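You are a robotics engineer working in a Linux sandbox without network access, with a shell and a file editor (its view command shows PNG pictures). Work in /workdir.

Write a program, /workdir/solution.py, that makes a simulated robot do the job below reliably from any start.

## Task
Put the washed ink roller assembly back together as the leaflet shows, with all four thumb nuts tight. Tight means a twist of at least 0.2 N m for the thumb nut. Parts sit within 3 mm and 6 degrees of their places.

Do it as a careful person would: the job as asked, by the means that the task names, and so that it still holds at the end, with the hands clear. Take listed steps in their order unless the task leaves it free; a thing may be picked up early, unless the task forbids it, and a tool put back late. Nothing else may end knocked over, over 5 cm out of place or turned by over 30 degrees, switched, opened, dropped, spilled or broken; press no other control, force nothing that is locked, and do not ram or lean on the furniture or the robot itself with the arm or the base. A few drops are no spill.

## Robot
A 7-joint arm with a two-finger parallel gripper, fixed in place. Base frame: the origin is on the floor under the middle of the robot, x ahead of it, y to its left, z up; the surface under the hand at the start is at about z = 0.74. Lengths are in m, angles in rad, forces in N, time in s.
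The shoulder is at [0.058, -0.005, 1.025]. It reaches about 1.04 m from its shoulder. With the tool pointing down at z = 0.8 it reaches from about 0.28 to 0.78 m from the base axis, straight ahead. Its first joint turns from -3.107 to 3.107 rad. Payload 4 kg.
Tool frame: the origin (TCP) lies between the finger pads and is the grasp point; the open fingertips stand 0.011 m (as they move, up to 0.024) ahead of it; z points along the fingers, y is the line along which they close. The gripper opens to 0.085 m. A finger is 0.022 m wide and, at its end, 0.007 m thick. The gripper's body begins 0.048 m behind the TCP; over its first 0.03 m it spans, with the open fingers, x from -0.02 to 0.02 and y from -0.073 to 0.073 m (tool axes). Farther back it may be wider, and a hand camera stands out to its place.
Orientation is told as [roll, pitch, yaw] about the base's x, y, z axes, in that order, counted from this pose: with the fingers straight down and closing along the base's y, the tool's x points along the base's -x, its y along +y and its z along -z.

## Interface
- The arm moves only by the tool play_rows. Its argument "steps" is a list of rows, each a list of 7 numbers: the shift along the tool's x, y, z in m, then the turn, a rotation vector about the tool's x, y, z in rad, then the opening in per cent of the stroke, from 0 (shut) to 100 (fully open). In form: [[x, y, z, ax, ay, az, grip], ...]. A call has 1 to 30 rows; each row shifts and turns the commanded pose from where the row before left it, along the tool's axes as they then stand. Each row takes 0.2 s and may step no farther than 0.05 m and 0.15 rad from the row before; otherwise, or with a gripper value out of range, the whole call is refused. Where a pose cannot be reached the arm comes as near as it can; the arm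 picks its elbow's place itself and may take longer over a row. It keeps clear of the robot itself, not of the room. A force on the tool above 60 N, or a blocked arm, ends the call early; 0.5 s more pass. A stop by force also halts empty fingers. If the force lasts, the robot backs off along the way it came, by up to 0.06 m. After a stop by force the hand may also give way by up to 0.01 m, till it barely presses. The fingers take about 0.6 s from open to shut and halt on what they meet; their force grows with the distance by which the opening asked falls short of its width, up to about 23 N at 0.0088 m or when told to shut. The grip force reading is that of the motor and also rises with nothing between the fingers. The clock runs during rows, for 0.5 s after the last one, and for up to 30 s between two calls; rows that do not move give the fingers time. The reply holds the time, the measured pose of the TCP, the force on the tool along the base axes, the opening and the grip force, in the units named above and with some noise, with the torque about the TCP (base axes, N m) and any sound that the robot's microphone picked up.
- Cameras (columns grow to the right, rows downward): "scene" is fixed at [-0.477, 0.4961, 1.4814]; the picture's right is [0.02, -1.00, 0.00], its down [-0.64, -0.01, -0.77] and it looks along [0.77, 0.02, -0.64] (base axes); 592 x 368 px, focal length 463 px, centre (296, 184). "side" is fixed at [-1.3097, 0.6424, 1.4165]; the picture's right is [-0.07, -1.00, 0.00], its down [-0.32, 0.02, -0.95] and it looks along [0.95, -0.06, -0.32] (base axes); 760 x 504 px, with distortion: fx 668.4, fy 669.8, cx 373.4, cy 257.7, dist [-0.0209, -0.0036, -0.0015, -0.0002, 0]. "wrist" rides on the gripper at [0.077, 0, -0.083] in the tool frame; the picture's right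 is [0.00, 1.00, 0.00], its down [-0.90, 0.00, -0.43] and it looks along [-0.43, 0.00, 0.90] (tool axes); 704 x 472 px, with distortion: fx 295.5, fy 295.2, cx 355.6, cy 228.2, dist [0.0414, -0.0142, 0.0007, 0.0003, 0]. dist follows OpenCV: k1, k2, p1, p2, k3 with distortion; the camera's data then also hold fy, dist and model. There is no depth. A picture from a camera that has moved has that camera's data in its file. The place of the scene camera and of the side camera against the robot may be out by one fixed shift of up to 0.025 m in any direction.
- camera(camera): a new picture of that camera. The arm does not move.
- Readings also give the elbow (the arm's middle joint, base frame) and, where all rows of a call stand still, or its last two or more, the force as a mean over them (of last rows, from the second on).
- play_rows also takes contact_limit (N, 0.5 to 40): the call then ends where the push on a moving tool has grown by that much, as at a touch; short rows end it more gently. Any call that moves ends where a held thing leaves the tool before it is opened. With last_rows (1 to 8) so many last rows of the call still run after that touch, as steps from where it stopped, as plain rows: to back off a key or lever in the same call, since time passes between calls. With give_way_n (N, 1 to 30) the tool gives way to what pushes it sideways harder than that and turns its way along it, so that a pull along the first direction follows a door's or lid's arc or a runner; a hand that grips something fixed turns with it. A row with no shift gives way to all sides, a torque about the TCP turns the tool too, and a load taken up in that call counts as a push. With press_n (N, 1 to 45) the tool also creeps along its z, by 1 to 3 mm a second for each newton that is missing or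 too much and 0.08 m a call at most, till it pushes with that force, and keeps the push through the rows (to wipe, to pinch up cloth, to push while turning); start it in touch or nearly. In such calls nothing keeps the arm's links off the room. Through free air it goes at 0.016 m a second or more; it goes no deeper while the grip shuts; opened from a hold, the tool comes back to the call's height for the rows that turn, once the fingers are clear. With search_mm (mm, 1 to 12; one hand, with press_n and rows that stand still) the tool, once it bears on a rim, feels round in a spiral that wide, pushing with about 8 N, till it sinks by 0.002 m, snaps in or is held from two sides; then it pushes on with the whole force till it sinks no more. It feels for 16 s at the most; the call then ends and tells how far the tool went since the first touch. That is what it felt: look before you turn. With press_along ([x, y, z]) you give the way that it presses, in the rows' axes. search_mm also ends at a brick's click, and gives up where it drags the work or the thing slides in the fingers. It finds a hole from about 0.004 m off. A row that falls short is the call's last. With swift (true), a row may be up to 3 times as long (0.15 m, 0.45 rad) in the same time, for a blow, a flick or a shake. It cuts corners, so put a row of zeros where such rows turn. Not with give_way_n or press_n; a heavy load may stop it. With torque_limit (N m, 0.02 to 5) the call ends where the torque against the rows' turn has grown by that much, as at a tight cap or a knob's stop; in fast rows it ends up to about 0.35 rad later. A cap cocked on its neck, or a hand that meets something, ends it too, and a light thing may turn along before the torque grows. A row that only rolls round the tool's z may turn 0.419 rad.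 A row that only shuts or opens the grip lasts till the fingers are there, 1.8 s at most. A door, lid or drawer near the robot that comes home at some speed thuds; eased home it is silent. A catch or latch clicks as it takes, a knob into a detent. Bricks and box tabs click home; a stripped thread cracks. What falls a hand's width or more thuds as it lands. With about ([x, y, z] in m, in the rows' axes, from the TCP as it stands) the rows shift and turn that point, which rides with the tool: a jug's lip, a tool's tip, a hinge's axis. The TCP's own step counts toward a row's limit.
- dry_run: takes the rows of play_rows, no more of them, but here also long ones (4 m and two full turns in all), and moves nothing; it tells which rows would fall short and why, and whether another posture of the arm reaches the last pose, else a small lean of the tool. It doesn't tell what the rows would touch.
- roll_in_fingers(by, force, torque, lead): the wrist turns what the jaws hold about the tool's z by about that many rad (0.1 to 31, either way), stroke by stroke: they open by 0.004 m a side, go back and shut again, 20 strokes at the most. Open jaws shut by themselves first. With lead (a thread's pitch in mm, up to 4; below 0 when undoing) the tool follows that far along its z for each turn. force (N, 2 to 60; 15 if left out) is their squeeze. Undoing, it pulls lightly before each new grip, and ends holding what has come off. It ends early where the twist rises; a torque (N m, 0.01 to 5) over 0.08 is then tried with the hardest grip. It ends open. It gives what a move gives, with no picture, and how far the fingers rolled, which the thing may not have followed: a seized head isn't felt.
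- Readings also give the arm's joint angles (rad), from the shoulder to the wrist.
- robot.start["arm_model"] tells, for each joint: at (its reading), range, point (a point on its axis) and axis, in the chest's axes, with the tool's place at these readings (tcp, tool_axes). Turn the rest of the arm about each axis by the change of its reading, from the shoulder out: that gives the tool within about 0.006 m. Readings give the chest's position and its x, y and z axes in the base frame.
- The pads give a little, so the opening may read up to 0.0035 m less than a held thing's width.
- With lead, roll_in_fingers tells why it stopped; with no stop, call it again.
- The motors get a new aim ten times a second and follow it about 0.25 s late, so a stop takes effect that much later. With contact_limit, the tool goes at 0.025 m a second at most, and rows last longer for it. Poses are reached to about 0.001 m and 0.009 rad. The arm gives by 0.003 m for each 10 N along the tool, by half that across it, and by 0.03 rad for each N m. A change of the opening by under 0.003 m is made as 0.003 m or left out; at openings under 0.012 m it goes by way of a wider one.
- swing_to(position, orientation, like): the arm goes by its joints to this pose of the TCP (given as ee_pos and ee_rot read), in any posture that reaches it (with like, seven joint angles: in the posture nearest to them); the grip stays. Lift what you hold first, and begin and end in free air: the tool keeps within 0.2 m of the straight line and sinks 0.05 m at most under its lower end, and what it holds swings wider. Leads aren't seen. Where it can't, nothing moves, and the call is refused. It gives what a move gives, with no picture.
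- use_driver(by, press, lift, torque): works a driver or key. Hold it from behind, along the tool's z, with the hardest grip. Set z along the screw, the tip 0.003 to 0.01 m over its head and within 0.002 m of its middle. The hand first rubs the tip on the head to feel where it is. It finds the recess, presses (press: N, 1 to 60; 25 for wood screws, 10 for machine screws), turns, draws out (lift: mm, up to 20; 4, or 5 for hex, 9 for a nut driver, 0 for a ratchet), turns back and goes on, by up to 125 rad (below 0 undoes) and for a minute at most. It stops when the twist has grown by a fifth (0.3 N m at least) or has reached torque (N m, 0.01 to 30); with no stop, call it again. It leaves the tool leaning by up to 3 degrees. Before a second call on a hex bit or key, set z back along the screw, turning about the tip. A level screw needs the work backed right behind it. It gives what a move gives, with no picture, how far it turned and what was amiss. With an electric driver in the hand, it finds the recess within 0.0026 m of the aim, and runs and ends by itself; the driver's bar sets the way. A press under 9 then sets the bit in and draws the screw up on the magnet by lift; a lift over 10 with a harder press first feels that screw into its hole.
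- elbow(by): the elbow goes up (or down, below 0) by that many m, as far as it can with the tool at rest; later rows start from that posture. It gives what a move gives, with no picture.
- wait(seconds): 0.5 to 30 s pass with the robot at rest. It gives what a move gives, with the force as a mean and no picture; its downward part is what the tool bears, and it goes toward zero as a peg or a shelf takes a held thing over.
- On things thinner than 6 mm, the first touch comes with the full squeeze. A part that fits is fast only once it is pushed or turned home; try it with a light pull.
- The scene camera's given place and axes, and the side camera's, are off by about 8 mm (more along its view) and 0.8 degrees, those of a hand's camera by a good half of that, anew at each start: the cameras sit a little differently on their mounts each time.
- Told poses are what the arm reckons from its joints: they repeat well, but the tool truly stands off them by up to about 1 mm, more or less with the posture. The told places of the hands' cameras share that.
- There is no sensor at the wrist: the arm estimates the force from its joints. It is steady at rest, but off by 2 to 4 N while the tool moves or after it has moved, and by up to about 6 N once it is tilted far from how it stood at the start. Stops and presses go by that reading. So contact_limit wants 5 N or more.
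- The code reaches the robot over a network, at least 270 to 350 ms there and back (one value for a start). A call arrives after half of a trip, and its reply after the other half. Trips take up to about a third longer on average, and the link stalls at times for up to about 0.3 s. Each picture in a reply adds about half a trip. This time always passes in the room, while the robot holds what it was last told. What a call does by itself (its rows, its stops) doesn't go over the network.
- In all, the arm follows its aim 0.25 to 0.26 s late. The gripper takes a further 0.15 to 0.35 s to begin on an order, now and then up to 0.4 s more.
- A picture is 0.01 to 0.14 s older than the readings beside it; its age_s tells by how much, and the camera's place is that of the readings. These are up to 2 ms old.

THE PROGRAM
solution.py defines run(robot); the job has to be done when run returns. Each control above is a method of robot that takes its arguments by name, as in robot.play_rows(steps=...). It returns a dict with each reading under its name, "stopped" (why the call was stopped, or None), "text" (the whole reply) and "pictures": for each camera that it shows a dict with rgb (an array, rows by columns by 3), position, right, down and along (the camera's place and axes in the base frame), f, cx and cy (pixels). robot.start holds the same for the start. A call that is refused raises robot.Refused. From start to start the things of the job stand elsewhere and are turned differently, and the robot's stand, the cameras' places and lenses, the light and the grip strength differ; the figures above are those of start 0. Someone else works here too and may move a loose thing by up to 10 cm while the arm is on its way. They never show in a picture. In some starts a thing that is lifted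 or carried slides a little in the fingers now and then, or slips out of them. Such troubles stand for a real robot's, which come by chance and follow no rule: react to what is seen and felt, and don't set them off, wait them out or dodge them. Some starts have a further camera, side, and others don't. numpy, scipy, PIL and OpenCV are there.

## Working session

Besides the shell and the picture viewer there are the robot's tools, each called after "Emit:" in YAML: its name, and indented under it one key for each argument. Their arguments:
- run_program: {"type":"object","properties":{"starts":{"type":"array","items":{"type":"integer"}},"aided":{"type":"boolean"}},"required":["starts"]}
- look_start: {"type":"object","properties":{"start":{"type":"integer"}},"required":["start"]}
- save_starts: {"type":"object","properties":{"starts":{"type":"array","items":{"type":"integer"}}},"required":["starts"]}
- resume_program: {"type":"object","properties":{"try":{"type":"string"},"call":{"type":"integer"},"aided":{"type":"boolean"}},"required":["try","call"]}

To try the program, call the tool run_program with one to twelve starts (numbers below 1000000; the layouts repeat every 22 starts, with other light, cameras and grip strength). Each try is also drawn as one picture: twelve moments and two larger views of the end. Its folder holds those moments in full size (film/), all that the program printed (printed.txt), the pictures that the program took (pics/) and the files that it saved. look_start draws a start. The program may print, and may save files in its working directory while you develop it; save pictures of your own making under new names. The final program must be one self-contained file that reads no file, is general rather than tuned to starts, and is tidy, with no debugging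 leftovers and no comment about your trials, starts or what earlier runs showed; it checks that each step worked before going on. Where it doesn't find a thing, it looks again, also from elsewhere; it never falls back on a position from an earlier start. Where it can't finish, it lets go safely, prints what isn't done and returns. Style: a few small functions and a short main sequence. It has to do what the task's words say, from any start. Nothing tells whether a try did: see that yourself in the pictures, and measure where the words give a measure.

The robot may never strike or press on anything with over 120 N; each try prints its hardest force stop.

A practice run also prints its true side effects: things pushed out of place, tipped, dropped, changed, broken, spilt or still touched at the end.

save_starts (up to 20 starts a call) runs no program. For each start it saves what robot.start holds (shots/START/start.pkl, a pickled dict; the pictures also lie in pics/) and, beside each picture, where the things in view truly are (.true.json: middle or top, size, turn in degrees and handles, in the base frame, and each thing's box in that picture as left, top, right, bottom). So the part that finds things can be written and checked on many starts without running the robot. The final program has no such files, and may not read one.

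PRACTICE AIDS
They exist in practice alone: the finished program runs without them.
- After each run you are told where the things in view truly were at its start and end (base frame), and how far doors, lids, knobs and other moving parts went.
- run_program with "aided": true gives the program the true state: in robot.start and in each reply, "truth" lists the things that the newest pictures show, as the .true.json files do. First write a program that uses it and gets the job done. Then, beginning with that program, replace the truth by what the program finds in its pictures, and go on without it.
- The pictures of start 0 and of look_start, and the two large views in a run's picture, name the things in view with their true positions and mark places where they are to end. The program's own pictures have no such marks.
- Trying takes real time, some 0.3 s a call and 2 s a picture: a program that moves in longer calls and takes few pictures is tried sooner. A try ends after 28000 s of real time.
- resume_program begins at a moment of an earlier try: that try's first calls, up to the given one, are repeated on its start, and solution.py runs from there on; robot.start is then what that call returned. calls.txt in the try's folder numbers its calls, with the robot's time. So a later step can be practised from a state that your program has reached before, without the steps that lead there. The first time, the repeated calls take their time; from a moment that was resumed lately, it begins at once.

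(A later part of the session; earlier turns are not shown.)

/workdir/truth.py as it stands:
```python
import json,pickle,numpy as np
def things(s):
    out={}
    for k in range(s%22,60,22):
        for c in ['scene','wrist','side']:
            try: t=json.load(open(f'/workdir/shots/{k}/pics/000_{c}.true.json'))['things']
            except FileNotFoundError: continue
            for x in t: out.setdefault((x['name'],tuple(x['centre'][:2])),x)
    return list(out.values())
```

```bash
cd /workdir; cat devlib.py dev/z_debug.py tools.py mk.py
```

```text
import os
os.environ.setdefault('OMP_NUM_THREADS','1'); os.environ.setdefault('OPENBLAS_NUM_THREADS','1')
import glob,pickle,time,types,sys,numpy as np,cv2
from montage import montage
import truth
def build():
    return ''.join(open(f).read() for f in sorted(glob.glob('/workdir/src/*.py')))
S=types.ModuleType('S'); sys.modules['S']=S
open('/workdir/tmp/built.py','w').write(build())
exec(compile(build(),'/workdir/tmp/built.py','exec'),S.__dict__)
def toolpose(r): return S.pose(r['ee_pos'],S.Rotation.from_euler('xyz',r['ee_rot']).as_matrix()@S.FINGERS_DOWN)
def oldviews(run,mount=None):
    mount=np.eye(4) if mount is None else mount; out={}
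    for n,r in pickle.load(open(f'/workdir/runs/{run}/log.pkl','rb')):
        if 'wrist' in r['pictures']:
            out[n]=S.View(r['pictures']['wrist'],mount,toolpose(r['last']),r['last']['opening']); out[n].rgb=r['pictures']['wrist']['rgb']
    return out
def overlay(v,things,s=1,hand=False,crop=None):
    im=cv2.resize(np.clip(v.image,0,255).astype(np.uint8)[...,::-1],None,fx=s,fy=s,interpolation=cv2.INTER_CUBIC).copy()
    allp=[]
    for t in things:
        i=S.visible_edges(v,t.kind.shape,t.pose,[o for o in things if o is not t])
        P=v.project(S.apply(t.pose,t.kind.shape.points[i])); allp.append(P)
        for p in (P+.5)*s-.5: cv2.circle(im,(int(p[0]*8),int(p[1]*8)),5,(0,0,255),-1,cv2.LINE_AA,3)
    if hand:
        g=np.mgrid[0:472:4,0:704:4].reshape(2,-1).T[:,::-1]
        d=np.c_[cv2.undistortPoints(g[:,None].astype(float),np.array([[v.focal[0],0,v.centre[0]],[0,v.focal[1],v.centre[1]],[0,0,1]]),v.lens)[:,0],np.ones(len(g))]
        for p in g[~v.sees(S.apply(v.camera,d*0.5))]: cv2.circle(im,(int(p[0]*s),int(p[1]*s)),0,(0,255,0),-1)
    if crop is not None and len(allp[0]):
        lo=np.maximum((allp[0].min(0)-crop)*s,0).astype(int); hi=((allp[0].max(0)+crop)*s).astype(int); im=im[lo[1]:hi[1],lo[0]:hi[0]]
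    return im[::-1,::-1].copy()
def yaw(T): return np.degrees(np.arctan2(T[1,0],T[0,0]))
K={k.name:k for k in S.KINDS}
import functools
@functools.lru_cache(None)
def rec(run):
    return pickle.load(open(glob.glob(f'/workdir/runs/{run}*/rec.pkl')[0] if '*' in run else f'/workdir/runs/{run}/rec.pkl','rb'))
def views(run,mount=None,only=None):
    R=rec(run); mount=mount_of(run) if mount is None else mount; out={}; last=R['start']
    for n,(name,kw,r) in enumerate(R['calls'],1):
        if isinstance(r,str): continue
        if 'ee_pos' in r: last=r
        if name=='camera' and kw['camera']=='wrist' and (only is None or n in only):
            p=dict(r['pictures']['wrist']); p['rgb']=cv2.imread(picfiles(run)[n])[...,::-1]
            out[n]=S.View(p,mount,last['opening']); out[n].rgb=p['rgb']; out[n].truth=r.get('truth')
    return out
def mount_of(run):
    R=rec(run); m=S.Mount(R['start']['pictures']['wrist'],toolpose(R['start'])); m.error=R['mount']
    if 'told' in R: m.told,m.shift=R['told'],R['shift']
    else: p=R['start']['pictures']['wrist']; T=toolpose(R['start']); m.shift=S.pose(S.apply(T,S.CAMERA_PLACE)-p['position']); m.told=S.inv(T)@m.shift@S.told_pose(p)
    return m
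def mk_things(run,lst):
    sh=np.eye(4) if rec(run).get('fixed') else mount_of(run).shift
    sh=S.pose(sh[:3,3]*(1,1,0))
    return [S.Thing(K[n],sh@p,s) for n,p,s in lst]
def things_of(run): return mk_things(run,rec(run)['things'])
def show(run,ns,out='/workdir/tmp/a.png',cols=3,scale=.75):
    montage([cv2.imread(picfiles(run)[n])[::-1,::-1].copy() for n in ns],out,cols,scale,list(ns))

import functools
@functools.lru_cache(None)
def picfiles(run):
    fs=sorted(glob.glob(f'/workdir/runs/{run}/pics/*_wrist.png'),key=lambda f:int(os.path.basename(f).split('_')[0]))[1:]
    ns=[n for n,(name,kw,r) in enumerate(rec(run)['calls'],1) if name=='camera' and kw['camera']=='wrist']
    return dict(zip(ns,fs))


# ================================================================ development hooks
import pickle as _pickle, time as _time, os as _os, traceback as _tb, resource as _res
_LOG = open('trace.txt', 'w', buffering=1)
_REC = []
_KNOWN = {'clock', 'ee_pos', 'ee_rot', 'wrist_force', 'moment', 'opening', 'gripper_force', 'joint angles', 'elbow',
          'chest position', 'chest axes', "joints allow a turn about the tool's z of"}
_STATE = {'clock': 0.0}
def dbg(*a):
    print('   #', *a, file=_LOG)
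def _p(T): return '(%.4f %.4f %.4f y%.1f)' % (*T[:3, 3], np.degrees(np.arctan2(T[1, 0], T[0, 0])))
def _d(A, B):
    D = inv(A) @ B
    return 'd(%.1f %.1f %.1f)mm (%.1f %.1f %.1f)deg' % (*D[:3, 3] * 1000, *np.degrees(rotvec(D)))
class _Proxy:
    def __init__(s, robot):
        s._r = robot; s.start = robot.start; s.Refused = robot.Refused; s.n = 0
    def __getattr__(s, name):
        f = getattr(s._r, name)
        def call(**kw):
            s.n += 1
            opts = {k: v for k, v in kw.items() if k not in ('steps', 'position', 'orientation', 'like')}
            try: r = f(**kw)
            except s.Refused as e:
                print(s.n, name, 'REFUSED', e, file=_LOG); _REC.append((name, kw, str(e))); raise
            slim = dict(r); slim['pictures'] = {c: {k: v for k, v in p.items() if k != 'rgb'} for c, p in r.get('pictures', {}).items()}
            _REC.append((name, kw, slim))
            if 'truth' in r: _STATE['truth'] = r['truth']
            if 'ee_pos' in r:
                _STATE['clock'] = r['clock']
                extra = [l for l in r['text'].split('\n') if l.split(':')[0] not in _KNOWN and l.strip() and not l.startswith('stopped')]
                print(s.n, name, len(kw.get('steps', [])), opts or '', 't%.0f' % r['clock'], np.round(r['ee_pos'], 4), 'F', r['wrist_force'], 'Mz', r['moment'][2], 'op %.1f' % (r['opening'] * 1000),
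                      'q3,7 %.2f %.2f' % (r['joint angles'][2], r['joint angles'][6]), 'elb %.2f' % r['elbow'][2], r['stopped'] or '', extra or '', file=_LOG)
            else: print(s.n, name, opts, file=_LOG)
            return r
        return call
_find = Bench.find
def _find2(s, kind, *a, **k):
    n = len(s.things); t = _time.process_time(); out = _find(s, kind, *a, **k)
    if _time.process_time() - t > 0.05:
        dbg('find', kind.name, [(_p(x.pose), 'tilt %.0f' % np.degrees(tilt_of(x.pose)), round(match(x.kind, x.pose, a[0], s.besides(x)), 2)) for x in s.things[n:]], 'cpu %.1f' % (_time.process_time() - t))
    return out
Bench.find = _find2
_cal = Bench.calibrate
def _cal2(s, views, *a):
    _cal(s, views, *a); dbg('cal', _p(s.frame.pose), _d(pose(), s.mount.error), (s.mount.told[:3, 3] * 1000).round(1), (s.mount.shift[:2, 3] * 1000).round(1), 'match %.2f' % match(FRAME, s.frame.pose, views[-1:]))
Bench.calibrate = _cal2
_init = Bench.__init__
def _init2(s, *a):
    _init(s, *a); _STATE['bench'] = s
Bench.__init__ = _init2
def _wrap(owner, name, after):
    f = owner[name] if isinstance(owner, dict) else getattr(owner, name)
    def g(*a, **k):
        return after(f, *a, **k)
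    if isinstance(owner, dict): owner[name] = g
    else: setattr(owner, name, g)
def _see(f, s, thing, view):
    before = thing.pose
    try: f(s, thing, view)
    finally: dbg('see', thing.kind.name, _p(thing.pose), _d(before, thing.pose), 'match %.2f' % match(thing.kind, thing.pose, [view], s.besides(thing)))
_wrap(Bench, 'see', _see)
def _truth_of(s, thing):
    """true centre minus believed centre in the tool frame, and tilt"""
    tr = _STATE.get('truth')
    if not tr: return ''
    pts = thing.kind.bulk.points; c = apply(thing.pose, (pts.min(0) + pts.max(0)) / 2)
    same = [x for x in tr if x['name'] == thing.kind.name]
    if not same: return 'truth none'
    x = min(same, key=lambda x: np.linalg.norm(np.array(x['centre']) - c)); d = np.array(x['centre']) - c
    return 'TRUE base%s tool%s tilt %s' % (np.round(d * 1000, 1), np.round(d @ s.arm.tool[:3, :3] * 1000, 1), x['tilt'])
def _see_held(f, s, view):
    before = s.hold; f(s, view); h = s.hold
    dbg('held', s.held.kind.name, 'shift (%.1f %.1f %.1f)' % tuple((h[:3, 3] - before[:3, 3]) * 1000), 'turn %.1f' % np.degrees(rotvec(h @ inv(before))[1]), 'match %.2f' % match(s.held.kind, view.tool @ h, [view]), _truth_of(s, s.held))
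    _EV.append(('held', len(_REC), s.held.kind.name, before, h))
_wrap(Bench, 'see_held', _see_held)
def _sits(f, s, thing, views):
    out = f(s, thing, views)
    dbg('sits', out, np.round([refit(thing.kind, raised(thing.pose, h * MM), views, s.besides(thing), (2, 1.5))[0] for h in (0, 5, 10, 20)], 2))
    return out
_wrap(Bench, 'sits', _sits)
def _turn(f, arm, tools, stepwise):
    out = f(arm, tools, stepwise)
    if stepwise: dbg('twists', out[0].round(2).tolist(), 'ptp %.1f' % (np.ptp(out[1]) * 1000))
    return out
_wrap(globals(), 'turn_nut', _turn)
def _closer(f, s, kind, place):
    t = _time.process_time()
    if not f(s, kind, place): return dbg('closer: gone', _p(place), _truth_of(s, Thing(kind, place)))
    thing = s.things[-1]
    dbg('closer', thing.kind.name, _p(thing.pose), 'tilt %.0f' % np.degrees(tilt_of(thing.pose)), _truth_of(s, thing), 'cpu %.0f' % (_time.process_time() - t))
    return True
_wrap(globals(), 'look_closer', _closer)
def _finds(f, s, kind, *a, **k):
    t = _time.process_time(); out = f(s, kind, *a, **k)
    if s.table is not None: dbg('finds', kind.name, len(a[3]), [(round(sc, 2), apply(p, kind.bulk.middle).round(3).tolist(), round(np.degrees(tilt_of(p)))) for sc, p in sorted(out, key=lambda x: -x[0])[:2]], 'cpu %.0f' % (_time.process_time() - t))
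    return out
_wrap(Bench, 'finds', _finds)
def _see_frame(f, s, view):
    before = s.frame.pose
    try: return f(s, view)
    finally: dbg('frame', _p(s.frame.pose), _d(before, s.frame.pose), 'match %.2f' % match(FRAME, s.frame.pose, [view], s.besides(s.frame)), _truth_of(s, s.frame))
_wrap(Bench, 'see_frame', _see_frame)
def _check(f, s, thing):
    try: return f(s, thing)
    finally:
        dbg('checked', thing.kind.name, _truth_of(s, thing))
        _EV.append(('checked', len(_REC), s.things.index(thing) if thing in s.things else -1, [(t.kind.name, t.pose, t.seat) for t in s.things]))
_wrap(globals(), 'check', _check)
_EV = []
def _step(name):
    def g(f, bench, *a, **k):
        dbg('==', name, *[x.kind.name + _p(x.pose) if isinstance(x, Thing) else x.name if isinstance(x, Kind) else 'lean %.0f' % np.degrees(lean_of(x.tool)) if isinstance(x, Grip) else '' for x in a])
        _EV.append(('step', len(_REC), name, [(t.kind.name, t.pose, t.seat) for t in bench.things], bench.hold))
        try: return f(bench, *a, **k)
        except Trouble as t:
            dbg('!! Trouble in', name, t); raise
    _wrap(globals(), name, g)
for _n in ('fit_part', 'pick', 'set_down', 'insert', 'tighten', 'find_near', 'look_closer', 'leave'): _step(_n)
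def _drag(f, bench, things):
    out = f(bench, things)
    if out: dbg('== dragged', things[0].kind.name)
    return out
_wrap(globals(), 'drag', _drag)
def _feel(f, s, *goals, **k):
    out = f(s, *goals, **k); dbg('feel short %.1f' % (out * 1000), _d(goals[-1], s.tool)); return out
_wrap(Arm, 'feel', _feel)
_run = run
def run(robot):
    try:
        _run(_Proxy(robot))
    except Exception:
        print(_tb.format_exc()[-900:]); dbg(_tb.format_exc())
    b = _STATE['bench']
    start = dict(robot.start); start['pictures'] = {c: {k: v for k, v in p.items() if k != 'rgb'} for c, p in start['pictures'].items()}
    _pickle.dump(dict(start=start, calls=_REC, events=_EV, mount=b.mount.error, told=b.mount.told, shift=b.mount.shift, fixed=True, level=b.level, things=[(t.kind.name, t.pose, t.seat) for t in b.things]), open('rec.pkl', 'wb'))
    print('things %d clock %.0f cpu %.0f rss %d' % (len(b.things), _STATE['clock'], _time.process_time(), _res.getrusage(0).ru_maxrss // 1024))
def sub(path, old, new, count=1):
    path={'A':'a_geometry','B':'b_kinds','C':'c_vision','D':'d_motion','E':'e_bench','F':'f_plan','G':'g_job'}.get(path,path)
    if '/' not in path: path='/workdir/src/%s.py'%path
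    s=open(path).read()
    assert s.count(old)>=1, (path, old[:60])
    open(path,'w').write(s.replace(old,new,count))
import sys,glob
s=''.join(open(f).read() for f in sorted(glob.glob('/workdir/src/*.py')))
if 'final' not in sys.argv: s+=open('/workdir/dev/z_debug.py').read()
for a in sys.argv[1:]:
    if a.endswith('.py'): s+=open(a).read()
compile(s,'solution.py','exec'); open('/workdir/solution.py','w').write(s); print(len(s.split('\n')),'lines')
```

```bash
cd /workdir; for r in 215 232 217 214 229; do echo "=== $r"; grep -E "# cal|# find " runs/027_start$r/trace.txt | cut -c1-260 | head -24; done
```

```text
=== 215
   # cal (0.4085 0.3924 0.7400 y-29.9) d(-1.3 3.3 -9.9)mm (-0.2 0.5 -1.0)deg [ 81.4  -0.6 -81.6] [ 1.6 -0.4] match 0.00
   # find leaflet [('(0.5367 0.4983 0.7400 y46.0)', 'tilt 0', 0.55)] cpu 1.2
   # cal (0.4198 0.3842 0.7400 y-31.4) d(1.0 0.9 -12.3)mm (-0.1 -0.3 0.4)deg [ 81.6  -0.1 -81.5] [1.6 0.2] match 0.00
   # find leaflet [('(0.5511 0.4882 0.7400 y43.9)', 'tilt 0', 0.53)] cpu 1.3
   # cal (0.4147 0.3905 0.7400 y-30.6) d(6.9 9.2 -2.9)mm (0.5 -0.9 -0.8)deg [ 81.5   0.  -81.5] [1.6 0.3] match 0.32
   # find leaflet [('(0.5704 0.4621 0.7400 y44.9)', 'tilt 0', 0.45)] cpu 1.7
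   # cal (0.4130 0.3896 0.7396 y-30.5) d(-0.2 10.1 -7.7)mm (0.0 0.2 -0.3)deg [ 81.5   0.1 -81.5] [1.6 0.2] match 0.66
   # cal (0.4129 0.3896 0.7396 y-30.5) d(-0.1 10.0 -7.6)mm (-0.0 0.2 -0.4)deg [ 81.5   0.  -81.5] [1.6 0.3] match 0.66
   # cal (0.4129 0.3897 0.7396 y-30.5) d(0.0 10.1 -7.7)mm (0.0 0.2 -0.4)deg [ 81.5   0.  -81.5] [1.6 0.3] match 0.62
   # cal (0.4131 0.3897 0.7396 y-30.5) d(0.2 10.5 -7.8)mm (0.1 0.1 -0.4)deg [ 81.5   0.1 -81.5] [1.6 0.3] match 0.69
   # cal (0.4131 0.3895 0.7396 y-30.5) d(0.2 10.7 -7.7)mm (0.1 0.1 -0.3)deg [ 81.4   0.  -81.5] [1.6 0.2] match 0.61
   # find leaflet [('(0.5428 0.4948 0.7396 y45.3)', 'tilt 0', 0.57)] cpu 1.7
   # find rack [('(0.5938 0.1707 0.7396 y122.7)', 'tilt 0', 0.64)] cpu 4.8
   # find rubber roller [('(0.5933 0.1704 0.7686 y122.6)', 'tilt 0', 0.7), ('(0.5299 0.1303 0.7686 y122.6)', 'tilt 0', 0.67)] cpu 2.4
   # find copper roller [('(0.6564 0.2106 0.7686 y122.6)', 'tilt 0', 0.63)] cpu 2.1
   # find drip pan [('(0.3638 0.2032 0.7396 y125.0)', 'tilt 0', 0.6)] cpu 4.6
   # find keeper bar [('(0.3157 0.5518 0.7396 y62.9)', 'tilt 0', 0.77)] cpu 3.9
   # find bronze bearing [('(0.2111 0.5120 0.7396 y116.7)', 'tilt 0', 0.6), ('(0.3055 0.3056 0.7396 y27.1)', 'tilt 0', 0.56), ('(0.1029 0.4473 0.7396 y46.1)', 'tilt 0', 0.54), ('(0.2656 0.4556 0.7396 y71.5)', 'tilt 0', 0.54)] cpu 5.2
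   # find nylon bearing [('(0.2786 0.5966 0.7396 y-40.4)', 'tilt 0', 0.62), ('(0.1870 0.5997 0.7396 y-39.0)', 'tilt 0', 0.58)] cpu 4.9
   # find thumb nut [('(0.6609 -0.0276 0.7396 y-46.7)', 'tilt 0', 0.74), ('(0.1073 0.5265 0.7396 y-48.8)', 'tilt 0', 0.73)] cpu 1.8
=== 232
   # cal (0.4020 0.4718 0.7400 y-43.2) d(2.9 -4.6 10.1)mm (-0.1 -0.3 0.8)deg [ 76.6  -0.6 -83.8] [0.5 1. ] match 0.60
   # find leaflet [('(0.5125 0.5994 0.7400 y44.3)', 'tilt 0', 0.52)] cpu 1.5
   # cal (0.3916 0.4787 0.7400 y-42.0) d(2.2 -3.5 9.8)mm (0.2 0.1 -0.2)deg [ 76.8  -0.1 -83.8] [0.6 1.6] match 0.46
   # find leaflet [('(0.4985 0.6106 0.7400 y44.9)', 'tilt 0', 0.53)] cpu 1.1
   # cal (0.3949 0.4770 0.7400 y-42.3) d(-0.4 -8.6 7.1)mm (0.1 0.1 0.1)deg [ 76.8  -0.1 -83.8] [0.6 1.5] match 0.54
   # find leaflet [] cpu 1.8
=== 217
   # cal (0.3949 0.4559 0.7400 y63.2) d(3.1 -1.8 1.9)mm (-0.2 -0.6 0.3)deg [ 76.6  -0.6 -84.1] [1.1 0.6] match 0.53
   # find leaflet [('(0.4741 0.5629 0.7400 y45.2)', 'tilt 0', 0.52)] cpu 0.9
   # cal (0.3909 0.4586 0.7402 y63.7) d(2.0 -5.6 -0.5)mm (-0.2 -0.3 -0.1)deg [ 76.6  -0.5 -84. ] [1.1 0.7] match 0.56
   # cal (0.3909 0.4586 0.7402 y63.7) d(1.9 -5.7 -0.5)mm (-0.2 -0.3 -0.1)deg [ 76.5  -0.5 -83.9] [1.2 0.7] match 0.55
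   # cal (0.3907 0.4588 0.7402 y63.7) d(1.8 -5.7 -0.6)mm (-0.2 -0.3 -0.1)deg [ 76.8  -0.2 -83.8] [1. 1.] match 0.57
   # cal (0.3908 0.4590 0.7402 y63.7) d(1.8 -5.7 -0.6)mm (-0.2 -0.3 -0.1)deg [ 76.7   0.  -83.8] [1.2 1.2] match 0.50
   # cal (0.3908 0.4590 0.7402 y63.7) d(1.8 -5.7 -0.6)mm (-0.2 -0.3 -0.1)deg [ 76.8  -0.  -83.8] [1.1 1.2] match 0.55
   # find leaflet [('(0.4691 0.5670 0.7402 y45.7)', 'tilt 0', 0.5)] cpu 1.7
   # find rack [('(0.4997 0.2654 0.7402 y-40.0)', 'tilt 0', 0.52)] cpu 5.5
   # find rubber roller [('(0.4989 0.2651 0.7692 y-40.0)', 'tilt 0', 0.57), ('(0.4508 0.2076 0.7692 y-40.2)', 'tilt 0', 0.56)] cpu 2.1
   # find copper roller [('(0.5474 0.3221 0.7692 y-40.0)', 'tilt 0', 0.53)] cpu 2.0
   # find drip pan [('(0.1474 0.4452 0.7402 y116.6)', 'tilt 0', 0.56)] cpu 3.9
   # find keeper bar [('(-0.0665 0.7351 0.7402 y87.2)', 'tilt 0', 0.69), ('(0.2693 0.6954 0.7402 y107.7)', 'tilt 0', 0.68)] cpu 3.7
   # find bronze bearing [('(0.2343 0.6175 0.7402 y106.1)', 'tilt 0', 0.52), ('(0.1283 0.7463 0.7402 y108.9)', 'tilt 0', 0.49), ('(0.1225 0.6593 0.7402 y115.2)', 'tilt 0', 0.48), ('(0.1874 0.5999 0.7402 y61.7)', 'tilt 0', 0.43)] cpu 5.5
   # find nylon bearing [('(0.1923 0.5329 0.7402 y10.0)', 'tilt 0', 0.49), ('(0.0187 0.6446 0.7402 y87.6)', 'tilt 0', 0.43)] cpu 5.5
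   # find thumb nut [('(0.7552 0.1597 0.7402 y-40.6)', 'tilt 0', 0.72), ('(0.6941 0.2561 0.7402 y-40.6)', 'tilt 0', 0.7), ('(0.3135 0.5914 0.7402 y-41.1)', 'tilt 0', 0.69), ('(0.3205 0.7864 0.7402 y-40.3)', 'tilt 0', 0.58)] cpu 2.6
=== 214
   # cal (0.4161 0.4214 0.7400 y135.0) d(-0.8 -1.9 2.6)mm (-0.6 -0.2 -1.1)deg [ 77.   -0.4 -83.5] [ 1.3 -0.9] match 0.00
   # find leaflet [('(0.4661 0.4986 0.7400 y45.3)', 'tilt 0', 0.56)] cpu 1.5
   # cal (0.4221 0.4181 0.7400 y134.3) d(1.2 -2.8 1.7)mm (-0.7 -0.4 -0.4)deg [ 76.8  -0.1 -83.4] [ 1.6 -0.7] match 0.00
   # find leaflet [('(0.4719 0.4953 0.7400 y44.7)', 'tilt 0', 0.55)] cpu 2.0
   # cal (0.4201 0.4193 0.7400 y134.5) d(2.4 1.1 3.8)mm (-0.7 -0.4 -0.7)deg [ 76.8  -0.  -83.5] [ 1.6 -0.7] match 0.59
   # find leaflet [('(0.4699 0.4967 0.7400 y44.9)', 'tilt 0', 0.62)] cpu 1.4
   # cal (0.4194 0.4206 0.7397 y134.7) d(1.0 0.6 3.6)mm (-0.8 -0.3 -0.8)deg [ 76.8  -0.1 -83.5] [ 1.6 -0.7] match 0.64
   # cal (0.4195 0.4205 0.7397 y134.7) d(0.8 0.7 3.7)mm (-0.7 -0.3 -0.8)deg [ 76.8  -0.1 -83.5] [ 1.5 -0.7] match 0.62
   # cal (0.4195 0.4205 0.7397 y134.7) d(0.7 0.8 3.8)mm (-0.7 -0.3 -0.8)deg [ 76.8  -0.1 -83.6] [ 1.6 -0.7] match 0.60
   # cal (0.4195 0.4205 0.7397 y134.7) d(0.7 0.9 3.8)mm (-0.7 -0.3 -0.8)deg [ 76.8  -0.1 -83.6] [ 1.6 -0.7] match 0.63
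   # cal (0.4196 0.4205 0.7397 y134.7) d(0.9 0.9 3.8)mm (-0.7 -0.3 -0.8)deg [ 76.8  -0.1 -83.6] [ 1.6 -0.7] match 0.62
   # find leaflet [('(0.4696 0.4975 0.7397 y45.0)', 'tilt 0', 0.53)] cpu 2.0
   # find rack [('(0.5216 0.1863 0.7397 y122.8)', 'tilt 0', 0.58)] cpu 4.6
   # find rubber roller [('(0.5209 0.1860 0.7687 y122.8)', 'tilt 0', 0.68), ('(0.4578 0.1453 0.7687 y122.6)', 'tilt 0', 0.64)] cpu 2.5
   # find copper roller [('(0.5839 0.2267 0.7687 y122.8)', 'tilt 0', 0.6)] cpu 2.1
   # find drip pan [('(0.3119 0.2739 0.7397 y103.8)', 'tilt 0', 0.6)] cpu 4.7
   # find keeper bar [('(0.2348 0.5613 0.7397 y43.0)', 'tilt 0', 0.79), ('(0.1796 0.3954 0.7397 y33.3)', 'tilt 0', 0.76)] cpu 3.0
   # find bronze bearing [('(0.1927 0.6401 0.7397 y-14.4)', 'tilt 0', 0.64), ('(0.1510 0.4518 0.7397 y-21.6)', 'tilt 0', 0.62), ('(0.2707 0.5272 0.7397 y22.0)', 'tilt 0', 0.58), ('(0.0578 0.5562 0.7397 y84.2)', 'tilt 0', 0.51)] cpu 5.2
   # find nylon bearing [('(0.0380 0.6257 0.7397 y90.3)', 'tilt 0', 0.46)] cpu 5.3
   # find thumb nut [('(0.4402 0.0419 0.7397 y-45.2)', 'tilt 0', 0.69), ('(0.2509 0.7614 0.7397 y-45.0)', 'tilt 0', 0.67), ('(0.3140 0.7189 0.7397 y-44.9)', 'tilt 0', 0.6), ('(0.7238 0.0931 0.7397 y-44.9)', 'tilt 0', 0.56)] cpu 2.2
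=== 229
   # cal (0.5581 0.1162 0.7400 y96.4) d(0.3 -2.6 6.2)mm (0.1 0.0 0.9)deg [ 77.1  -0.1 -83.5] [-0.2  1.4] match 0.00
   # find leaflet [('(0.6728 0.1764 0.7400 y-0.0)', 'tilt 0', 0.55)] cpu 1.6
   # cal (0.5565 0.1271 0.7400 y97.6) d(-1.8 -1.8 6.5)mm (0.2 0.7 -0.1)deg [ 76.9  -0.  -83.4] [-0.1  1.2] match 0.00
   # find leaflet [('(0.6695 0.1902 0.7400 y1.2)', 'tilt 0', 0.51)] cpu 1.7
   # cal (0.5567 0.1231 0.7400 y97.2) d(-2.4 -7.4 3.5)mm (0.2 0.5 0.2)deg [ 76.8  -0.  -83.5] [-0.1  1.2] match 0.67
   # find leaflet [('(0.6707 0.1855 0.7400 y0.7)', 'tilt 0', 0.55)] cpu 1.5
   # cal (0.5572 0.1214 0.7398 y97.0) d(-0.3 -7.5 3.6)mm (0.2 0.4 0.4)deg [ 76.8  -0.  -83.5] [-0.1  1.2] match 0.56
   # cal (0.5574 0.1214 0.7398 y97.0) d(-0.4 -7.3 3.5)mm (0.2 0.4 0.4)deg [ 76.8  -0.  -83.5] [-0.1  1.2] match 0.58
   # cal (0.5574 0.1214 0.7398 y97.0) d(-0.3 -7.3 3.4)mm (0.3 0.4 0.4)deg [ 76.8  -0.  -83.5] [-0.1  1.2] match 0.54
   # cal (0.5574 0.1215 0.7398 y97.0) d(-0.3 -7.4 3.4)mm (0.2 0.4 0.4)deg [ 76.8  -0.  -83.5] [-0.1  1.2] match 0.56
   # cal (0.5574 0.1215 0.7398 y97.0) d(-0.3 -7.5 3.5)mm (0.2 0.4 0.4)deg [ 76.8  -0.1 -83.5] [-0.1  1.2] match 0.60
   # find leaflet [('(0.6718 0.1832 0.7398 y0.5)', 'tilt 0', 0.53)] cpu 2.7
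   # find rack [('(0.5108 -0.1209 0.7398 y94.7)', 'tilt 0', 0.55)] cpu 6.2
   # find rubber roller [('(0.5100 -0.1207 0.7688 y94.7)', 'tilt 0', 0.61), ('(0.4353 -0.1270 0.7688 y94.6)', 'tilt 0', 0.57)] cpu 2.3
   # find copper roller [('(0.5847 -0.1147 0.7688 y94.7)', 'tilt 0', 0.56)] cpu 2.1
   # find drip pan [('(0.3688 0.0541 0.7398 y67.6)', 'tilt 0', 0.54)] cpu 4.7
   # find keeper bar [('(0.6083 0.4704 0.7398 y-3.7)', 'tilt 0', 0.77), ('(0.6181 0.3655 0.7398 y96.1)', 'tilt 0', 0.77)] cpu 4.0
   # find bronze bearing [('(0.3533 0.3926 0.7398 y85.5)', 'tilt 0', 0.55), ('(0.4906 0.3640 0.7398 y0.3)', 'tilt 0', 0.53)] cpu 4.3
   # find nylon bearing [('(0.4221 0.3047 0.7398 y-22.8)', 'tilt 0', 0.52), ('(0.4284 0.3611 0.7398 y4.6)', 'tilt 0', 0.51)] cpu 4.3
   # find thumb nut [('(0.3698 0.3013 0.7398 y-78.3)', 'tilt 0', 0.71), ('(0.4340 0.2001 0.7398 y-78.1)', 'tilt 0', 0.69), ('(0.5813 -0.2682 0.7398 y-77.5)', 'tilt 0', 0.69), ('(0.7029 -0.2734 0.7398 y-77.8)', 'tilt 0', 0.65)] cpu 2.1
```

```bash
cd /workdir; cut -c1-220 runs/027_start232/trace.txt | grep -v "camera {" | head -70; cat runs/027_start232/printed.txt
```

```text
1 swing_to 0  t4 [0.4946 0.1158 1.1   ] F [0.1, 0.1, -0.7] Mz 0.07 op 85.2 q3,7 -0.03 1.56 elb 1.42  
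2 play_rows 6  t6 [0.6199 0.0062 1.0392] F [1.0, 0.4, -0.1] Mz 0.09 op 85.2 q3,7 0.05 1.60 elb 1.37  
4 play_rows 6  t8 [0.5842 0.1981 1.0397] F [2.7, 0.3, -1.1] Mz 0.18 op 85.2 q3,7 -0.02 1.55 elb 1.37  
6 play_rows 6  t11 [0.4854 0.3653 1.0398] F [1.1, -0.4, -0.9] Mz 0.12 op 85.2 q3,7 -0.14 1.52 elb 1.37  
8 play_rows 6  t14 [0.3344 0.4881 1.0403] F [2.5, -0.1, -0.5] Mz 0.21 op 85.2 q3,7 -0.22 1.49 elb 1.36  
10 play_rows 6  t16 [0.1499 0.5513 1.0412] F [1.6, 0.9, -1.3] Mz 0.19 op 85.2 q3,7 -0.33 1.45 elb 1.36  
12 play_rows 6  t19 [-0.0433  0.5506  1.0406] F [0.6, -0.1, 0.2] Mz 0.14 op 85.2 q3,7 -0.40 1.42 elb 1.36  
   # cal (0.4020 0.4718 0.7400 y-43.2) d(2.9 -4.6 10.1)mm (-0.1 -0.3 0.8)deg [ 76.6  -0.6 -83.8] [0.5 1. ] match 0.60
   # find leaflet [('(0.5125 0.5994 0.7400 y44.3)', 'tilt 0', 0.52)] cpu 1.5
14 play_rows 25  t28 [0.4025 0.4732 0.8177] F [1.7, -0.4, 0.7] Mz 0.11 op 19.6 q3,7 0.17 0.11 elb 1.30  
15 play_rows 12 {'contact_limit': 7} t31 [0.4023 0.4721 0.779 ] F [0.7, 0.4, 0.3] Mz 0.17 op 19.9 q3,7 0.16 0.12 elb 1.28 stopped in row 9: the force on the tool changed by as much as was asked; the commanded pose now li
   # feel short 12.7 d(0.4 0.1 -12.7)mm (0.1 -0.2 -0.1)deg
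16 play_rows 7  t34 [0.4023 0.4723 0.8767] F [1.2, -0.4, -0.7] Mz 0.06 op 19.9 q3,7 0.16 0.09 elb 1.32  
   # frame (0.4020 0.4718 0.7400 y-43.2) d(0.0 0.0 0.0)mm (0.0 0.0 -0.0)deg match 0.10 
18 play_rows 16  t38 [-0.0556  0.6086  1.0378] F [0.9, -0.7, -1.1] Mz 0.16 op 85.2 q3,7 0.32 -1.47 elb 1.31  
20 play_rows 7  t41 [0.1608 0.6113 1.04  ] F [1.3, -0.3, -1.4] Mz 0.01 op 85.2 q3,7 0.40 -1.45 elb 1.31  
22 play_rows 7  t44 [0.3644 0.5393 1.0411] F [1.0, -0.2, -0.6] Mz 0.09 op 85.2 q3,7 0.43 -1.44 elb 1.31  
24 play_rows 7  t46 [0.5306 0.4047 1.041 ] F [1.7, 0.4, -1.2] Mz 0.15 op 85.2 q3,7 0.51 -1.41 elb 1.31  
26 play_rows 7  t49 [0.6395 0.2174 1.041 ] F [1.1, -0.1, 0.1] Mz 0.03 op 85.2 q3,7 0.55 -1.41 elb 1.30  
28 play_rows 7  t52 [0.6799 0.008  1.0411] F [1.5, 0.8, -0.4] Mz 0.18 op 85.2 q3,7 0.62 -1.39 elb 1.30  
   # cal (0.3916 0.4787 0.7400 y-42.0) d(2.2 -3.5 9.8)mm (0.2 0.1 -0.2)deg [ 76.8  -0.1 -83.8] [0.6 1.6] match 0.46
   # find leaflet [('(0.4985 0.6106 0.7400 y44.9)', 'tilt 0', 0.53)] cpu 1.1
30 play_rows 26  t61 [0.3914 0.4775 0.8174] F [1.4, -0.8, -1.1] Mz 0.23 op 20.4 q3,7 0.07 0.04 elb 1.30  
31 play_rows 12 {'contact_limit': 7} t64 [0.3917 0.4775 0.7789] F [0.2, 0.2, 0.0] Mz 0.21 op 20.4 q3,7 0.06 0.05 elb 1.28 stopped in row 10: the force on the tool changed by as much as was asked; the commanded pose now l
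   # feel short 12.6 d(-0.9 0.8 -12.6)mm (0.0 0.1 -0.2)deg
32 play_rows 7  t67 [0.3917 0.4781 0.8764] F [0.9, -0.1, -0.7] Mz -0.02 op 20.4 q3,7 0.06 0.04 elb 1.32  
   # frame (0.3916 0.4787 0.7400 y-42.0) d(-0.0 0.0 0.0)mm (0.0 -0.0 0.0)deg match 0.10 
34 play_rows 15  t71 [-0.0328  0.4908  1.042 ] F [1.9, -0.1, -1.0] Mz 0.11 op 85.2 q3,7 -0.19 -0.07 elb 1.40  
36 play_rows 6  t74 [0.1422 0.4932 1.0389] F [1.2, -0.3, -0.3] Mz 0.03 op 85.2 q3,7 -0.06 -0.01 elb 1.40  
38 play_rows 5  t76 [0.3049 0.4355 1.04  ] F [0.8, 0.4, 0.7] Mz 0.07 op 85.2 q3,7 0.04 0.02 elb 1.40  
40 play_rows 5  t79 [0.4395 0.3264 1.0405] F [0.9, -0.7, -1.5] Mz 0.12 op 85.2 q3,7 0.19 0.07 elb 1.40  
42 play_rows 6  t81 [0.5282 0.1761 1.0396] F [0.8, -0.4, -0.5] Mz 0.12 op 85.2 q3,7 0.29 0.12 elb 1.40  
44 play_rows 5  t84 [0.56   0.0052 1.0402] F [1.1, -1.0, 0.2] Mz 0.22 op 85.2 q3,7 0.43 0.16 elb 1.40  
   # cal (0.3949 0.4770 0.7400 y-42.3) d(-0.4 -8.6 7.1)mm (0.1 0.1 0.1)deg [ 76.8  -0.1 -83.8] [0.6 1.5] match 0.54
   # find leaflet [] cpu 1.8
   # == leave
46 play_rows 13  t91 [0.5093 0.0054 1.0504] F [1.7, 0.1, -0.9] Mz 0.13 op 85.2 q3,7 0.08 1.60 elb 1.42  
Stopped, as the frame and the leaflet were not found. Not fitted: drip pan, bronze bearing, bronze bearing, bronze bearing, bronze bearing, nylon bearing, nylon bearing, rubber roller, rubber roller, copper roller, keeper bar, keeper bar, thumb nut, thumb nut, thumb nut, thumb nut.
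things 1 clock 91 cpu 10 rss 209
```

```bash
cd /workdir; cut -c1-220 runs/027_start214/trace.txt | grep -v "camera {" | head -50;  cut -c1-220 runs/027_start229/trace.txt | grep -v "camera {" | head -44
```

```text
1 swing_to 0  t3 [0.3131 0.3721 1.0995] F [-0.3, 0.5, 0.6] Mz -0.03 op 85.1 q3,7 0.00 1.58 elb 1.42  
2 play_rows 13  t6 [-0.0223  0.5546  1.0399] F [1.0, -0.1, 1.8] Mz -0.07 op 85.1 q3,7 -0.29 1.46 elb 1.36  
4 play_rows 6  t9 [0.1721 0.5489 1.0392] F [0.2, 0.0, 0.9] Mz 0.02 op 85.1 q3,7 -0.19 1.51 elb 1.37  
6 play_rows 6  t12 [0.3529 0.476  1.0412] F [0.1, 0.7, 1.9] Mz 0.06 op 85.1 q3,7 -0.07 1.54 elb 1.37  
8 play_rows 6  t15 [0.4979 0.3503 1.0404] F [-0.2, 1.0, 0.1] Mz -0.1 op 85.1 q3,7 -0.01 1.57 elb 1.37  
10 play_rows 6  t17 [0.5904 0.1776 1.0398] F [-0.2, 0.2, 0.7] Mz 0.15 op 85.1 q3,7 0.10 1.61 elb 1.37  
12 play_rows 6  t20 [ 0.6201 -0.0156  1.0412] F [0.9, -0.4, 0.2] Mz -0.03 op 85.1 q3,7 0.21 1.66 elb 1.37  
   # cal (0.4161 0.4214 0.7400 y135.0) d(-0.8 -1.9 2.6)mm (-0.6 -0.2 -1.1)deg [ 77.   -0.4 -83.5] [ 1.3 -0.9] match 0.00
   # find leaflet [('(0.4661 0.4986 0.7400 y45.3)', 'tilt 0', 0.56)] cpu 1.5
14 play_rows 19  t28 [0.4169 0.4199 0.8157] F [-1.1, 0.6, 0.9] Mz 0.27 op 20.4 q3,7 0.28 0.19 elb 1.31  
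15 play_rows 11 {'contact_limit': 7} t32 [0.4154 0.4207 0.7782] F [-0.3, -0.8, 1.9] Mz 0.18 op 20.4 q3,7 0.26 0.20 elb 1.30 stopped in row 8: the force on the tool changed by as much as was asked; the commanded pose now 
   # feel short 11.9 d(-1.0 -0.1 -11.9)mm (0.1 -0.1 -0.1)deg
16 play_rows 7  t34 [0.416  0.421  0.8765] F [-0.1, 0.6, 0.6] Mz 0.03 op 20.4 q3,7 0.27 0.16 elb 1.34  
   # frame (0.4161 0.4214 0.7400 y135.0) d(0.0 0.0 0.0)mm (-0.0 0.0 0.0)deg match 0.11 
18 play_rows 22  t40 [ 0.6781 -0.0168  1.0415] F [0.4, 0.4, 1.0] Mz -0.12 op 85.1 q3,7 0.80 -1.34 elb 1.30  
20 play_rows 7  t43 [0.6474 0.1976 1.0399] F [-0.1, 0.4, 1.9] Mz -0.01 op 85.1 q3,7 0.75 -1.35 elb 1.30  
22 play_rows 7  t46 [0.5449 0.3849 1.0417] F [-0.1, 0.0, 1.3] Mz -0.07 op 85.1 q3,7 0.70 -1.36 elb 1.30  
24 play_rows 7  t49 [0.3837 0.5289 1.0409] F [0.5, 0.7, 0.7] Mz 0.13 op 85.1 q3,7 0.66 -1.37 elb 1.30  
26 play_rows 7  t52 [0.1836 0.6076 1.0412] F [0.0, -0.7, 1.1] Mz 0.09 op 85.1 q3,7 0.61 -1.39 elb 1.30  
28 play_rows 7  t55 [-0.0322  0.6127  1.0408] F [0.1, -0.5, 1.1] Mz -0.15 op 85.1 q3,7 0.56 -1.41 elb 1.30  
   # cal (0.4221 0.4181 0.7400 y134.3) d(1.2 -2.8 1.7)mm (-0.7 -0.4 -0.4)deg [ 76.8  -0.1 -83.4] [ 1.6 -0.7] match 0.00
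   # find leaflet [('(0.4719 0.4953 0.7400 y44.7)', 'tilt 0', 0.55)] cpu 2.0
30 play_rows 20  t64 [0.4215 0.4185 0.8151] F [-0.8, 0.1, 1.4] Mz 0.13 op 20.0 q3,7 0.37 0.26 elb 1.31  
31 play_rows 11 {'contact_limit': 7} t67 [0.4216 0.4185 0.778 ] F [0.0, 0.5, 1.8] Mz 0.09 op 20.0 q3,7 0.35 0.27 elb 1.29 stopped in row 8: the force on the tool changed by as much as was asked; the commanded pose now li
   # feel short 11.7 d(0.0 -0.7 -11.7)mm (-0.0 -0.2 -0.2)deg
32 play_rows 7  t69 [0.4205 0.4176 0.8771] F [-0.1, 1.1, 0.4] Mz -0.09 op 20.0 q3,7 0.38 0.21 elb 1.34  
   # frame (0.4221 0.4181 0.7400 y134.3) d(-0.0 0.0 0.0)mm (0.0 0.0 0.0)deg match 0.12 
34 play_rows 15  t74 [ 0.5621 -0.0127  1.0402] F [-0.9, -0.7, 0.5] Mz -0.07 op 85.1 q3,7 0.67 0.26 elb 1.39  
36 play_rows 5  t77 [0.5334 0.1587 1.0395] F [0.0, 0.1, 0.5] Mz -0.01 op 85.1 q3,7 0.57 0.21 elb 1.39  
38 play_rows 5  t79 [0.4512 0.3119 1.0397] F [-1.5, -0.2, 0.6] Mz -0.07 op 85.1 q3,7 0.45 0.17 elb 1.40  
40 play_rows 5  t82 [0.3213 0.4259 1.0398] F [1.1, -0.5, -0.1] Mz -0.08 op 85.1 q3,7 0.34 0.13 elb 1.40  
42 play_rows 5  t85 [0.1601 0.4898 1.0417] F [0.8, 0.3, 0.4] Mz 0.21 op 85.1 q3,7 0.22 0.09 elb 1.40  
44 play_rows 5  t87 [-0.0142  0.4947  1.0401] F [-0.8, 0.0, 0.2] Mz 0.0 op 85.1 q3,7 -0.07 -0.02 elb 1.40  
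   # cal (0.4201 0.4193 0.7400 y134.5) d(2.4 1.1 3.8)mm (-0.7 -0.4 -0.7)deg [ 76.8  -0.  -83.5] [ 1.6 -0.7] match 0.59
   # find leaflet [('(0.4699 0.4967 0.7400 y44.9)', 'tilt 0', 0.62)] cpu 1.4
46 play_rows 18  t95 [0.4187 0.4181 0.8169] F [-0.4, 1.9, 2.2] Mz 0.09 op 20.0 q3,7 0.16 0.12 elb 1.32  
47 play_rows 12 {'contact_limit': 7} t98 [0.4201 0.419  0.778 ] F [-0.2, 1.9, 0.9] Mz -0.12 op 20.0 q3,7 0.15 0.11 elb 1.30 stopped in row 10: the force on the tool changed by as much as was asked; the commanded pose now
   # feel short 11.7 d(-0.2 0.2 -11.7)mm (-0.3 -0.2 0.0)deg
48 play_rows 7  t101 [0.42   0.4182 0.8766] F [0.7, 0.1, 0.4] Mz 0.01 op 20.0 q3,7 0.16 0.09 elb 1.34  
   # frame (0.4206 0.4197 0.7400 y134.6) d(-0.1 -0.6 -0.0)mm (-0.0 0.0 0.0)deg match 0.66 
50 play_rows 19  t106 [0.3817 0.4198 0.9299] F [0.3, 0.8, 0.3] Mz 0.0 op 84.7 q3,7 -0.44 2.02 elb 1.36  
   # cal (0.4194 0.4206 0.7397 y134.7) d(1.0 0.6 3.6)mm (-0.8 -0.3 -0.8)deg [ 76.8  -0.1 -83.5] [ 1.6 -0.7] match 0.64
52 play_rows 9  t110 [0.4021 0.4545 0.9295] F [-0.9, -0.7, 0.0] Mz -0.04 op 84.7 q3,7 -0.15 1.07 elb 1.34  
   # cal (0.4195 0.4205 0.7397 y134.7) d(0.8 0.7 3.7)mm (-0.7 -0.3 -0.8)deg [ 76.8  -0.1 -83.5] [ 1.5 -0.7] match 0.62
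54 play_rows 10  t114 [0.4457 0.449  0.9293] F [-0.9, 1.1, 0.2] Mz -0.14 op 84.7 q3,7 0.13 0.06 elb 1.33  
   # cal (0.4195 0.4205 0.7397 y134.7) d(0.7 0.8 3.8)mm (-0.7 -0.3 -0.8)deg [ 76.8  -0.1 -83.6] [ 1.6 -0.7] match 0.60
56 play_rows 10  t118 [0.4578 0.4068 0.9297] F [-1.6, -0.6, 0.9] Mz -0.25 op 84.7 q3,7 0.43 -0.93 elb 1.34  
   # cal (0.4195 0.4205 0.7397 y134.7) d(0.7 0.9 3.8)mm (-0.7 -0.3 -0.8)deg [ 76.8  -0.1 -83.6] [ 1.6 -0.7] match 0.63
58 play_rows 9  t122 [0.4259 0.3804 0.9299] F [0.9, 1.7, 1.9] Mz 0.16 op 84.7 q3,7 0.72 -1.88 elb 1.35  
   # cal (0.4196 0.4205 0.7397 y134.7) d(0.9 0.9 3.8)mm (-0.7 -0.3 -0.8)deg [ 76.8  -0.1 -83.6] [ 1.6 -0.7] match 0.62
1 swing_to 0  t3 [0.3641 0.3317 1.0998] F [0.1, 0.5, 1.5] Mz -0.06 op 85.1 q3,7 -0.01 1.57 elb 1.42  
2 play_rows 6  t5 [0.33   0.491  1.0404] F [-1.6, -0.3, 0.0] Mz 0.07 op 85.1 q3,7 -0.10 1.53 elb 1.36  
4 play_rows 6  t8 [0.4815 0.3683 1.0396] F [-0.5, 1.9, 0.8] Mz 0.0 op 85.1 q3,7 -0.03 1.56 elb 1.37  
6 play_rows 6  t10 [0.5827 0.2017 1.0394] F [-0.5, 0.0, 0.5] Mz -0.03 op 85.1 q3,7 0.07 1.60 elb 1.37  
8 play_rows 6  t13 [0.6194 0.0119 1.0407] F [-0.5, 1.0, -0.3] Mz 0.02 op 85.1 q3,7 0.17 1.64 elb 1.37  
10 play_rows 6  t16 [ 0.5888 -0.18    1.0404] F [-0.1, 1.8, 0.3] Mz 0.06 op 85.1 q3,7 0.28 1.67 elb 1.37  
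12 play_rows 6  t18 [ 0.496  -0.352   1.0406] F [-0.1, 0.8, 2.8] Mz -0.01 op 85.1 q3,7 0.37 1.71 elb 1.36  
   # cal (0.5581 0.1162 0.7400 y96.4) d(0.3 -2.6 6.2)mm (0.1 0.0 0.9)deg [ 77.1  -0.1 -83.5] [-0.2  1.4] match 0.00
   # find leaflet [('(0.6728 0.1764 0.7400 y-0.0)', 'tilt 0', 0.55)] cpu 1.6
14 play_rows 19  t26 [0.5595 0.1167 0.817 ] F [-1.0, 0.9, 1.5] Mz -0.02 op 20.1 q3,7 0.42 0.30 elb 1.33  
15 play_rows 12 {'contact_limit': 7} t30 [0.5576 0.1157 0.7781] F [-1.0, 0.2, 1.3] Mz 0.04 op 20.1 q3,7 0.40 0.34 elb 1.31 stopped in row 9: the force on the tool changed by as much as was asked; the commanded pose now l
   # feel short 11.8 d(-0.6 0.4 -11.8)mm (0.1 0.1 0.2)deg
16 play_rows 7  t32 [0.5576 0.1157 0.8761] F [-0.5, 2.0, 0.0] Mz -0.07 op 20.1 q3,7 0.45 0.27 elb 1.36  
   # frame (0.5581 0.1162 0.7400 y96.4) d(-0.0 0.0 0.0)mm (0.0 -0.0 -0.0)deg match 0.09 
18 play_rows 23  t38 [ 0.5452 -0.3885  1.0412] F [-2.9, -1.4, 1.3] Mz -0.01 op 85.1 q3,7 0.97 -1.30 elb 1.28  
20 play_rows 7  t41 [ 0.6452 -0.1998  1.0399] F [-1.5, 0.3, 0.5] Mz -0.03 op 85.1 q3,7 0.93 -1.29 elb 1.29  
22 play_rows 7  t44 [0.6808 0.0124 1.0406] F [0.9, 1.2, 0.9] Mz -0.02 op 85.1 q3,7 0.89 -1.32 elb 1.29  
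24 play_rows 7  t47 [0.6373 0.2238 1.0412] F [-0.1, -0.2, 0.1] Mz 0.02 op 85.1 q3,7 0.84 -1.33 elb 1.29  
26 play_rows 7  t49 [0.5253 0.408  1.0412] F [-0.6, 0.9, 0.9] Mz 0.02 op 85.1 q3,7 0.79 -1.33 elb 1.30  
28 play_rows 7  t52 [0.3592 0.5426 1.0411] F [0.2, 1.7, 0.2] Mz 0.02 op 85.1 q3,7 0.75 -1.35 elb 1.30  
   # cal (0.5565 0.1271 0.7400 y97.6) d(-1.8 -1.8 6.5)mm (0.2 0.7 -0.1)deg [ 76.9  -0.  -83.4] [-0.1  1.2] match 0.00
   # find leaflet [('(0.6695 0.1902 0.7400 y1.2)', 'tilt 0', 0.51)] cpu 1.7
30 play_rows 19  t60 [0.5552 0.1279 0.8164] F [0.1, 2.0, -0.1] Mz -0.21 op 20.1 q3,7 0.55 0.39 elb 1.32  
31 play_rows 12 {'contact_limit': 7} t64 [0.5558 0.1273 0.7784] F [-0.3, 1.2, 2.0] Mz -0.14 op 20.1 q3,7 0.50 0.42 elb 1.31 stopped in row 9: the force on the tool changed by as much as was asked; the commanded pose now 
   # feel short 12.1 d(-0.6 -0.4 -12.1)mm (-0.0 0.3 0.2)deg
32 play_rows 7  t66 [0.5562 0.1278 0.8762] F [-1.0, 1.8, -0.3] Mz 0.12 op 20.1 q3,7 0.56 0.34 elb 1.35  
   # frame (0.5565 0.1271 0.7400 y97.6) d(0.0 0.0 0.0)mm (0.0 0.0 -0.0)deg match 0.09 
34 play_rows 13  t70 [0.2998 0.4378 1.0407] F [-1.0, 1.8, 1.4] Mz 0.09 op 84.8 q3,7 0.37 0.14 elb 1.40  
36 play_rows 6  t73 [0.4371 0.3278 1.0392] F [0.9, 1.7, -1.2] Mz 0.04 op 84.8 q3,7 0.49 0.20 elb 1.40  
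38 play_rows 5  t75 [0.5258 0.1806 1.0413] F [-2.4, 0.8, -0.9] Mz -0.03 op 84.8 q3,7 0.61 0.23 elb 1.39  
40 play_rows 5  t77 [0.5595 0.0103 1.0402] F [-1.3, -0.9, 0.3] Mz 0.02 op 84.8 q3,7 0.71 0.27 elb 1.39  
42 play_rows 5  t80 [ 0.5341 -0.1614  1.0411] F [0.2, 1.8, 0.0] Mz -0.08 op 84.8 q3,7 0.81 0.31 elb 1.38  
44 play_rows 6  t82 [ 0.4496 -0.3136  1.0404] F [-0.8, 1.2, 0.2] Mz -0.08 op 84.8 q3,7 0.89 0.36 elb 1.38  
   # cal (0.5567 0.1231 0.7400 y97.2) d(-2.4 -7.4 3.5)mm (0.2 0.5 0.2)deg [ 76.8  -0.  -83.5] [-0.1  1.2] match 0.67
   # find leaflet [('(0.6707 0.1855 0.7400 y0.7)', 'tilt 0', 0.55)] cpu 1.5
46 play_rows 18  t90 [0.5581 0.1219 0.8161] F [-2.1, 0.2, -0.2] Mz -0.06 op 20.1 q3,7 0.56 0.39 elb 1.32  
47 play_rows 11 {'contact_limit': 7} t94 [0.557  0.1229 0.7781] F [-1.5, -0.3, 1.0] Mz -0.05 op 20.1 q3,7 0.51 0.42 elb 1.30 stopped in row 8: the force on the tool changed by as much as was asked; the commanded pose now
   # feel short 11.8 d(0.2 0.3 -11.8)mm (-0.0 0.1 0.1)deg
48 play_rows 7  t96 [0.5575 0.1228 0.8768] F [-0.7, 0.9, 0.8] Mz -0.27 op 20.1 q3,7 0.57 0.34 elb 1.35  
   # frame (0.5573 0.1233 0.7400 y97.2) d(0.1 -0.5 -0.0)mm (-0.0 0.0 0.0)deg match 0.57 
50 play_rows 19  t101 [0.5249 0.1455 0.9299] F [-0.7, 1.8, 0.8] Mz 0.04 op 85.1 q3,7 0.01 2.25 elb 1.39  
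   # cal (0.5572 0.1214 0.7398 y97.0) d(-0.3 -7.5 3.6)mm (0.2 0.4 0.4)deg [ 76.8  -0.  -83.5] [-0.1  1.2] match 0.56
52 play_rows 9  t105 [0.562  0.1618 0.9293] F [-1.7, 1.1, -0.6] Mz -0.11 op 85.1 q3,7 0.28 1.27 elb 1.37  
   # cal (0.5574 0.1214 0.7398 y97.0) d(-0.4 -7.3 3.5)mm (0.2 0.4 0.4)deg [ 76.8  -0.  -83.5] [-0.1  1.2] match 0.58
```

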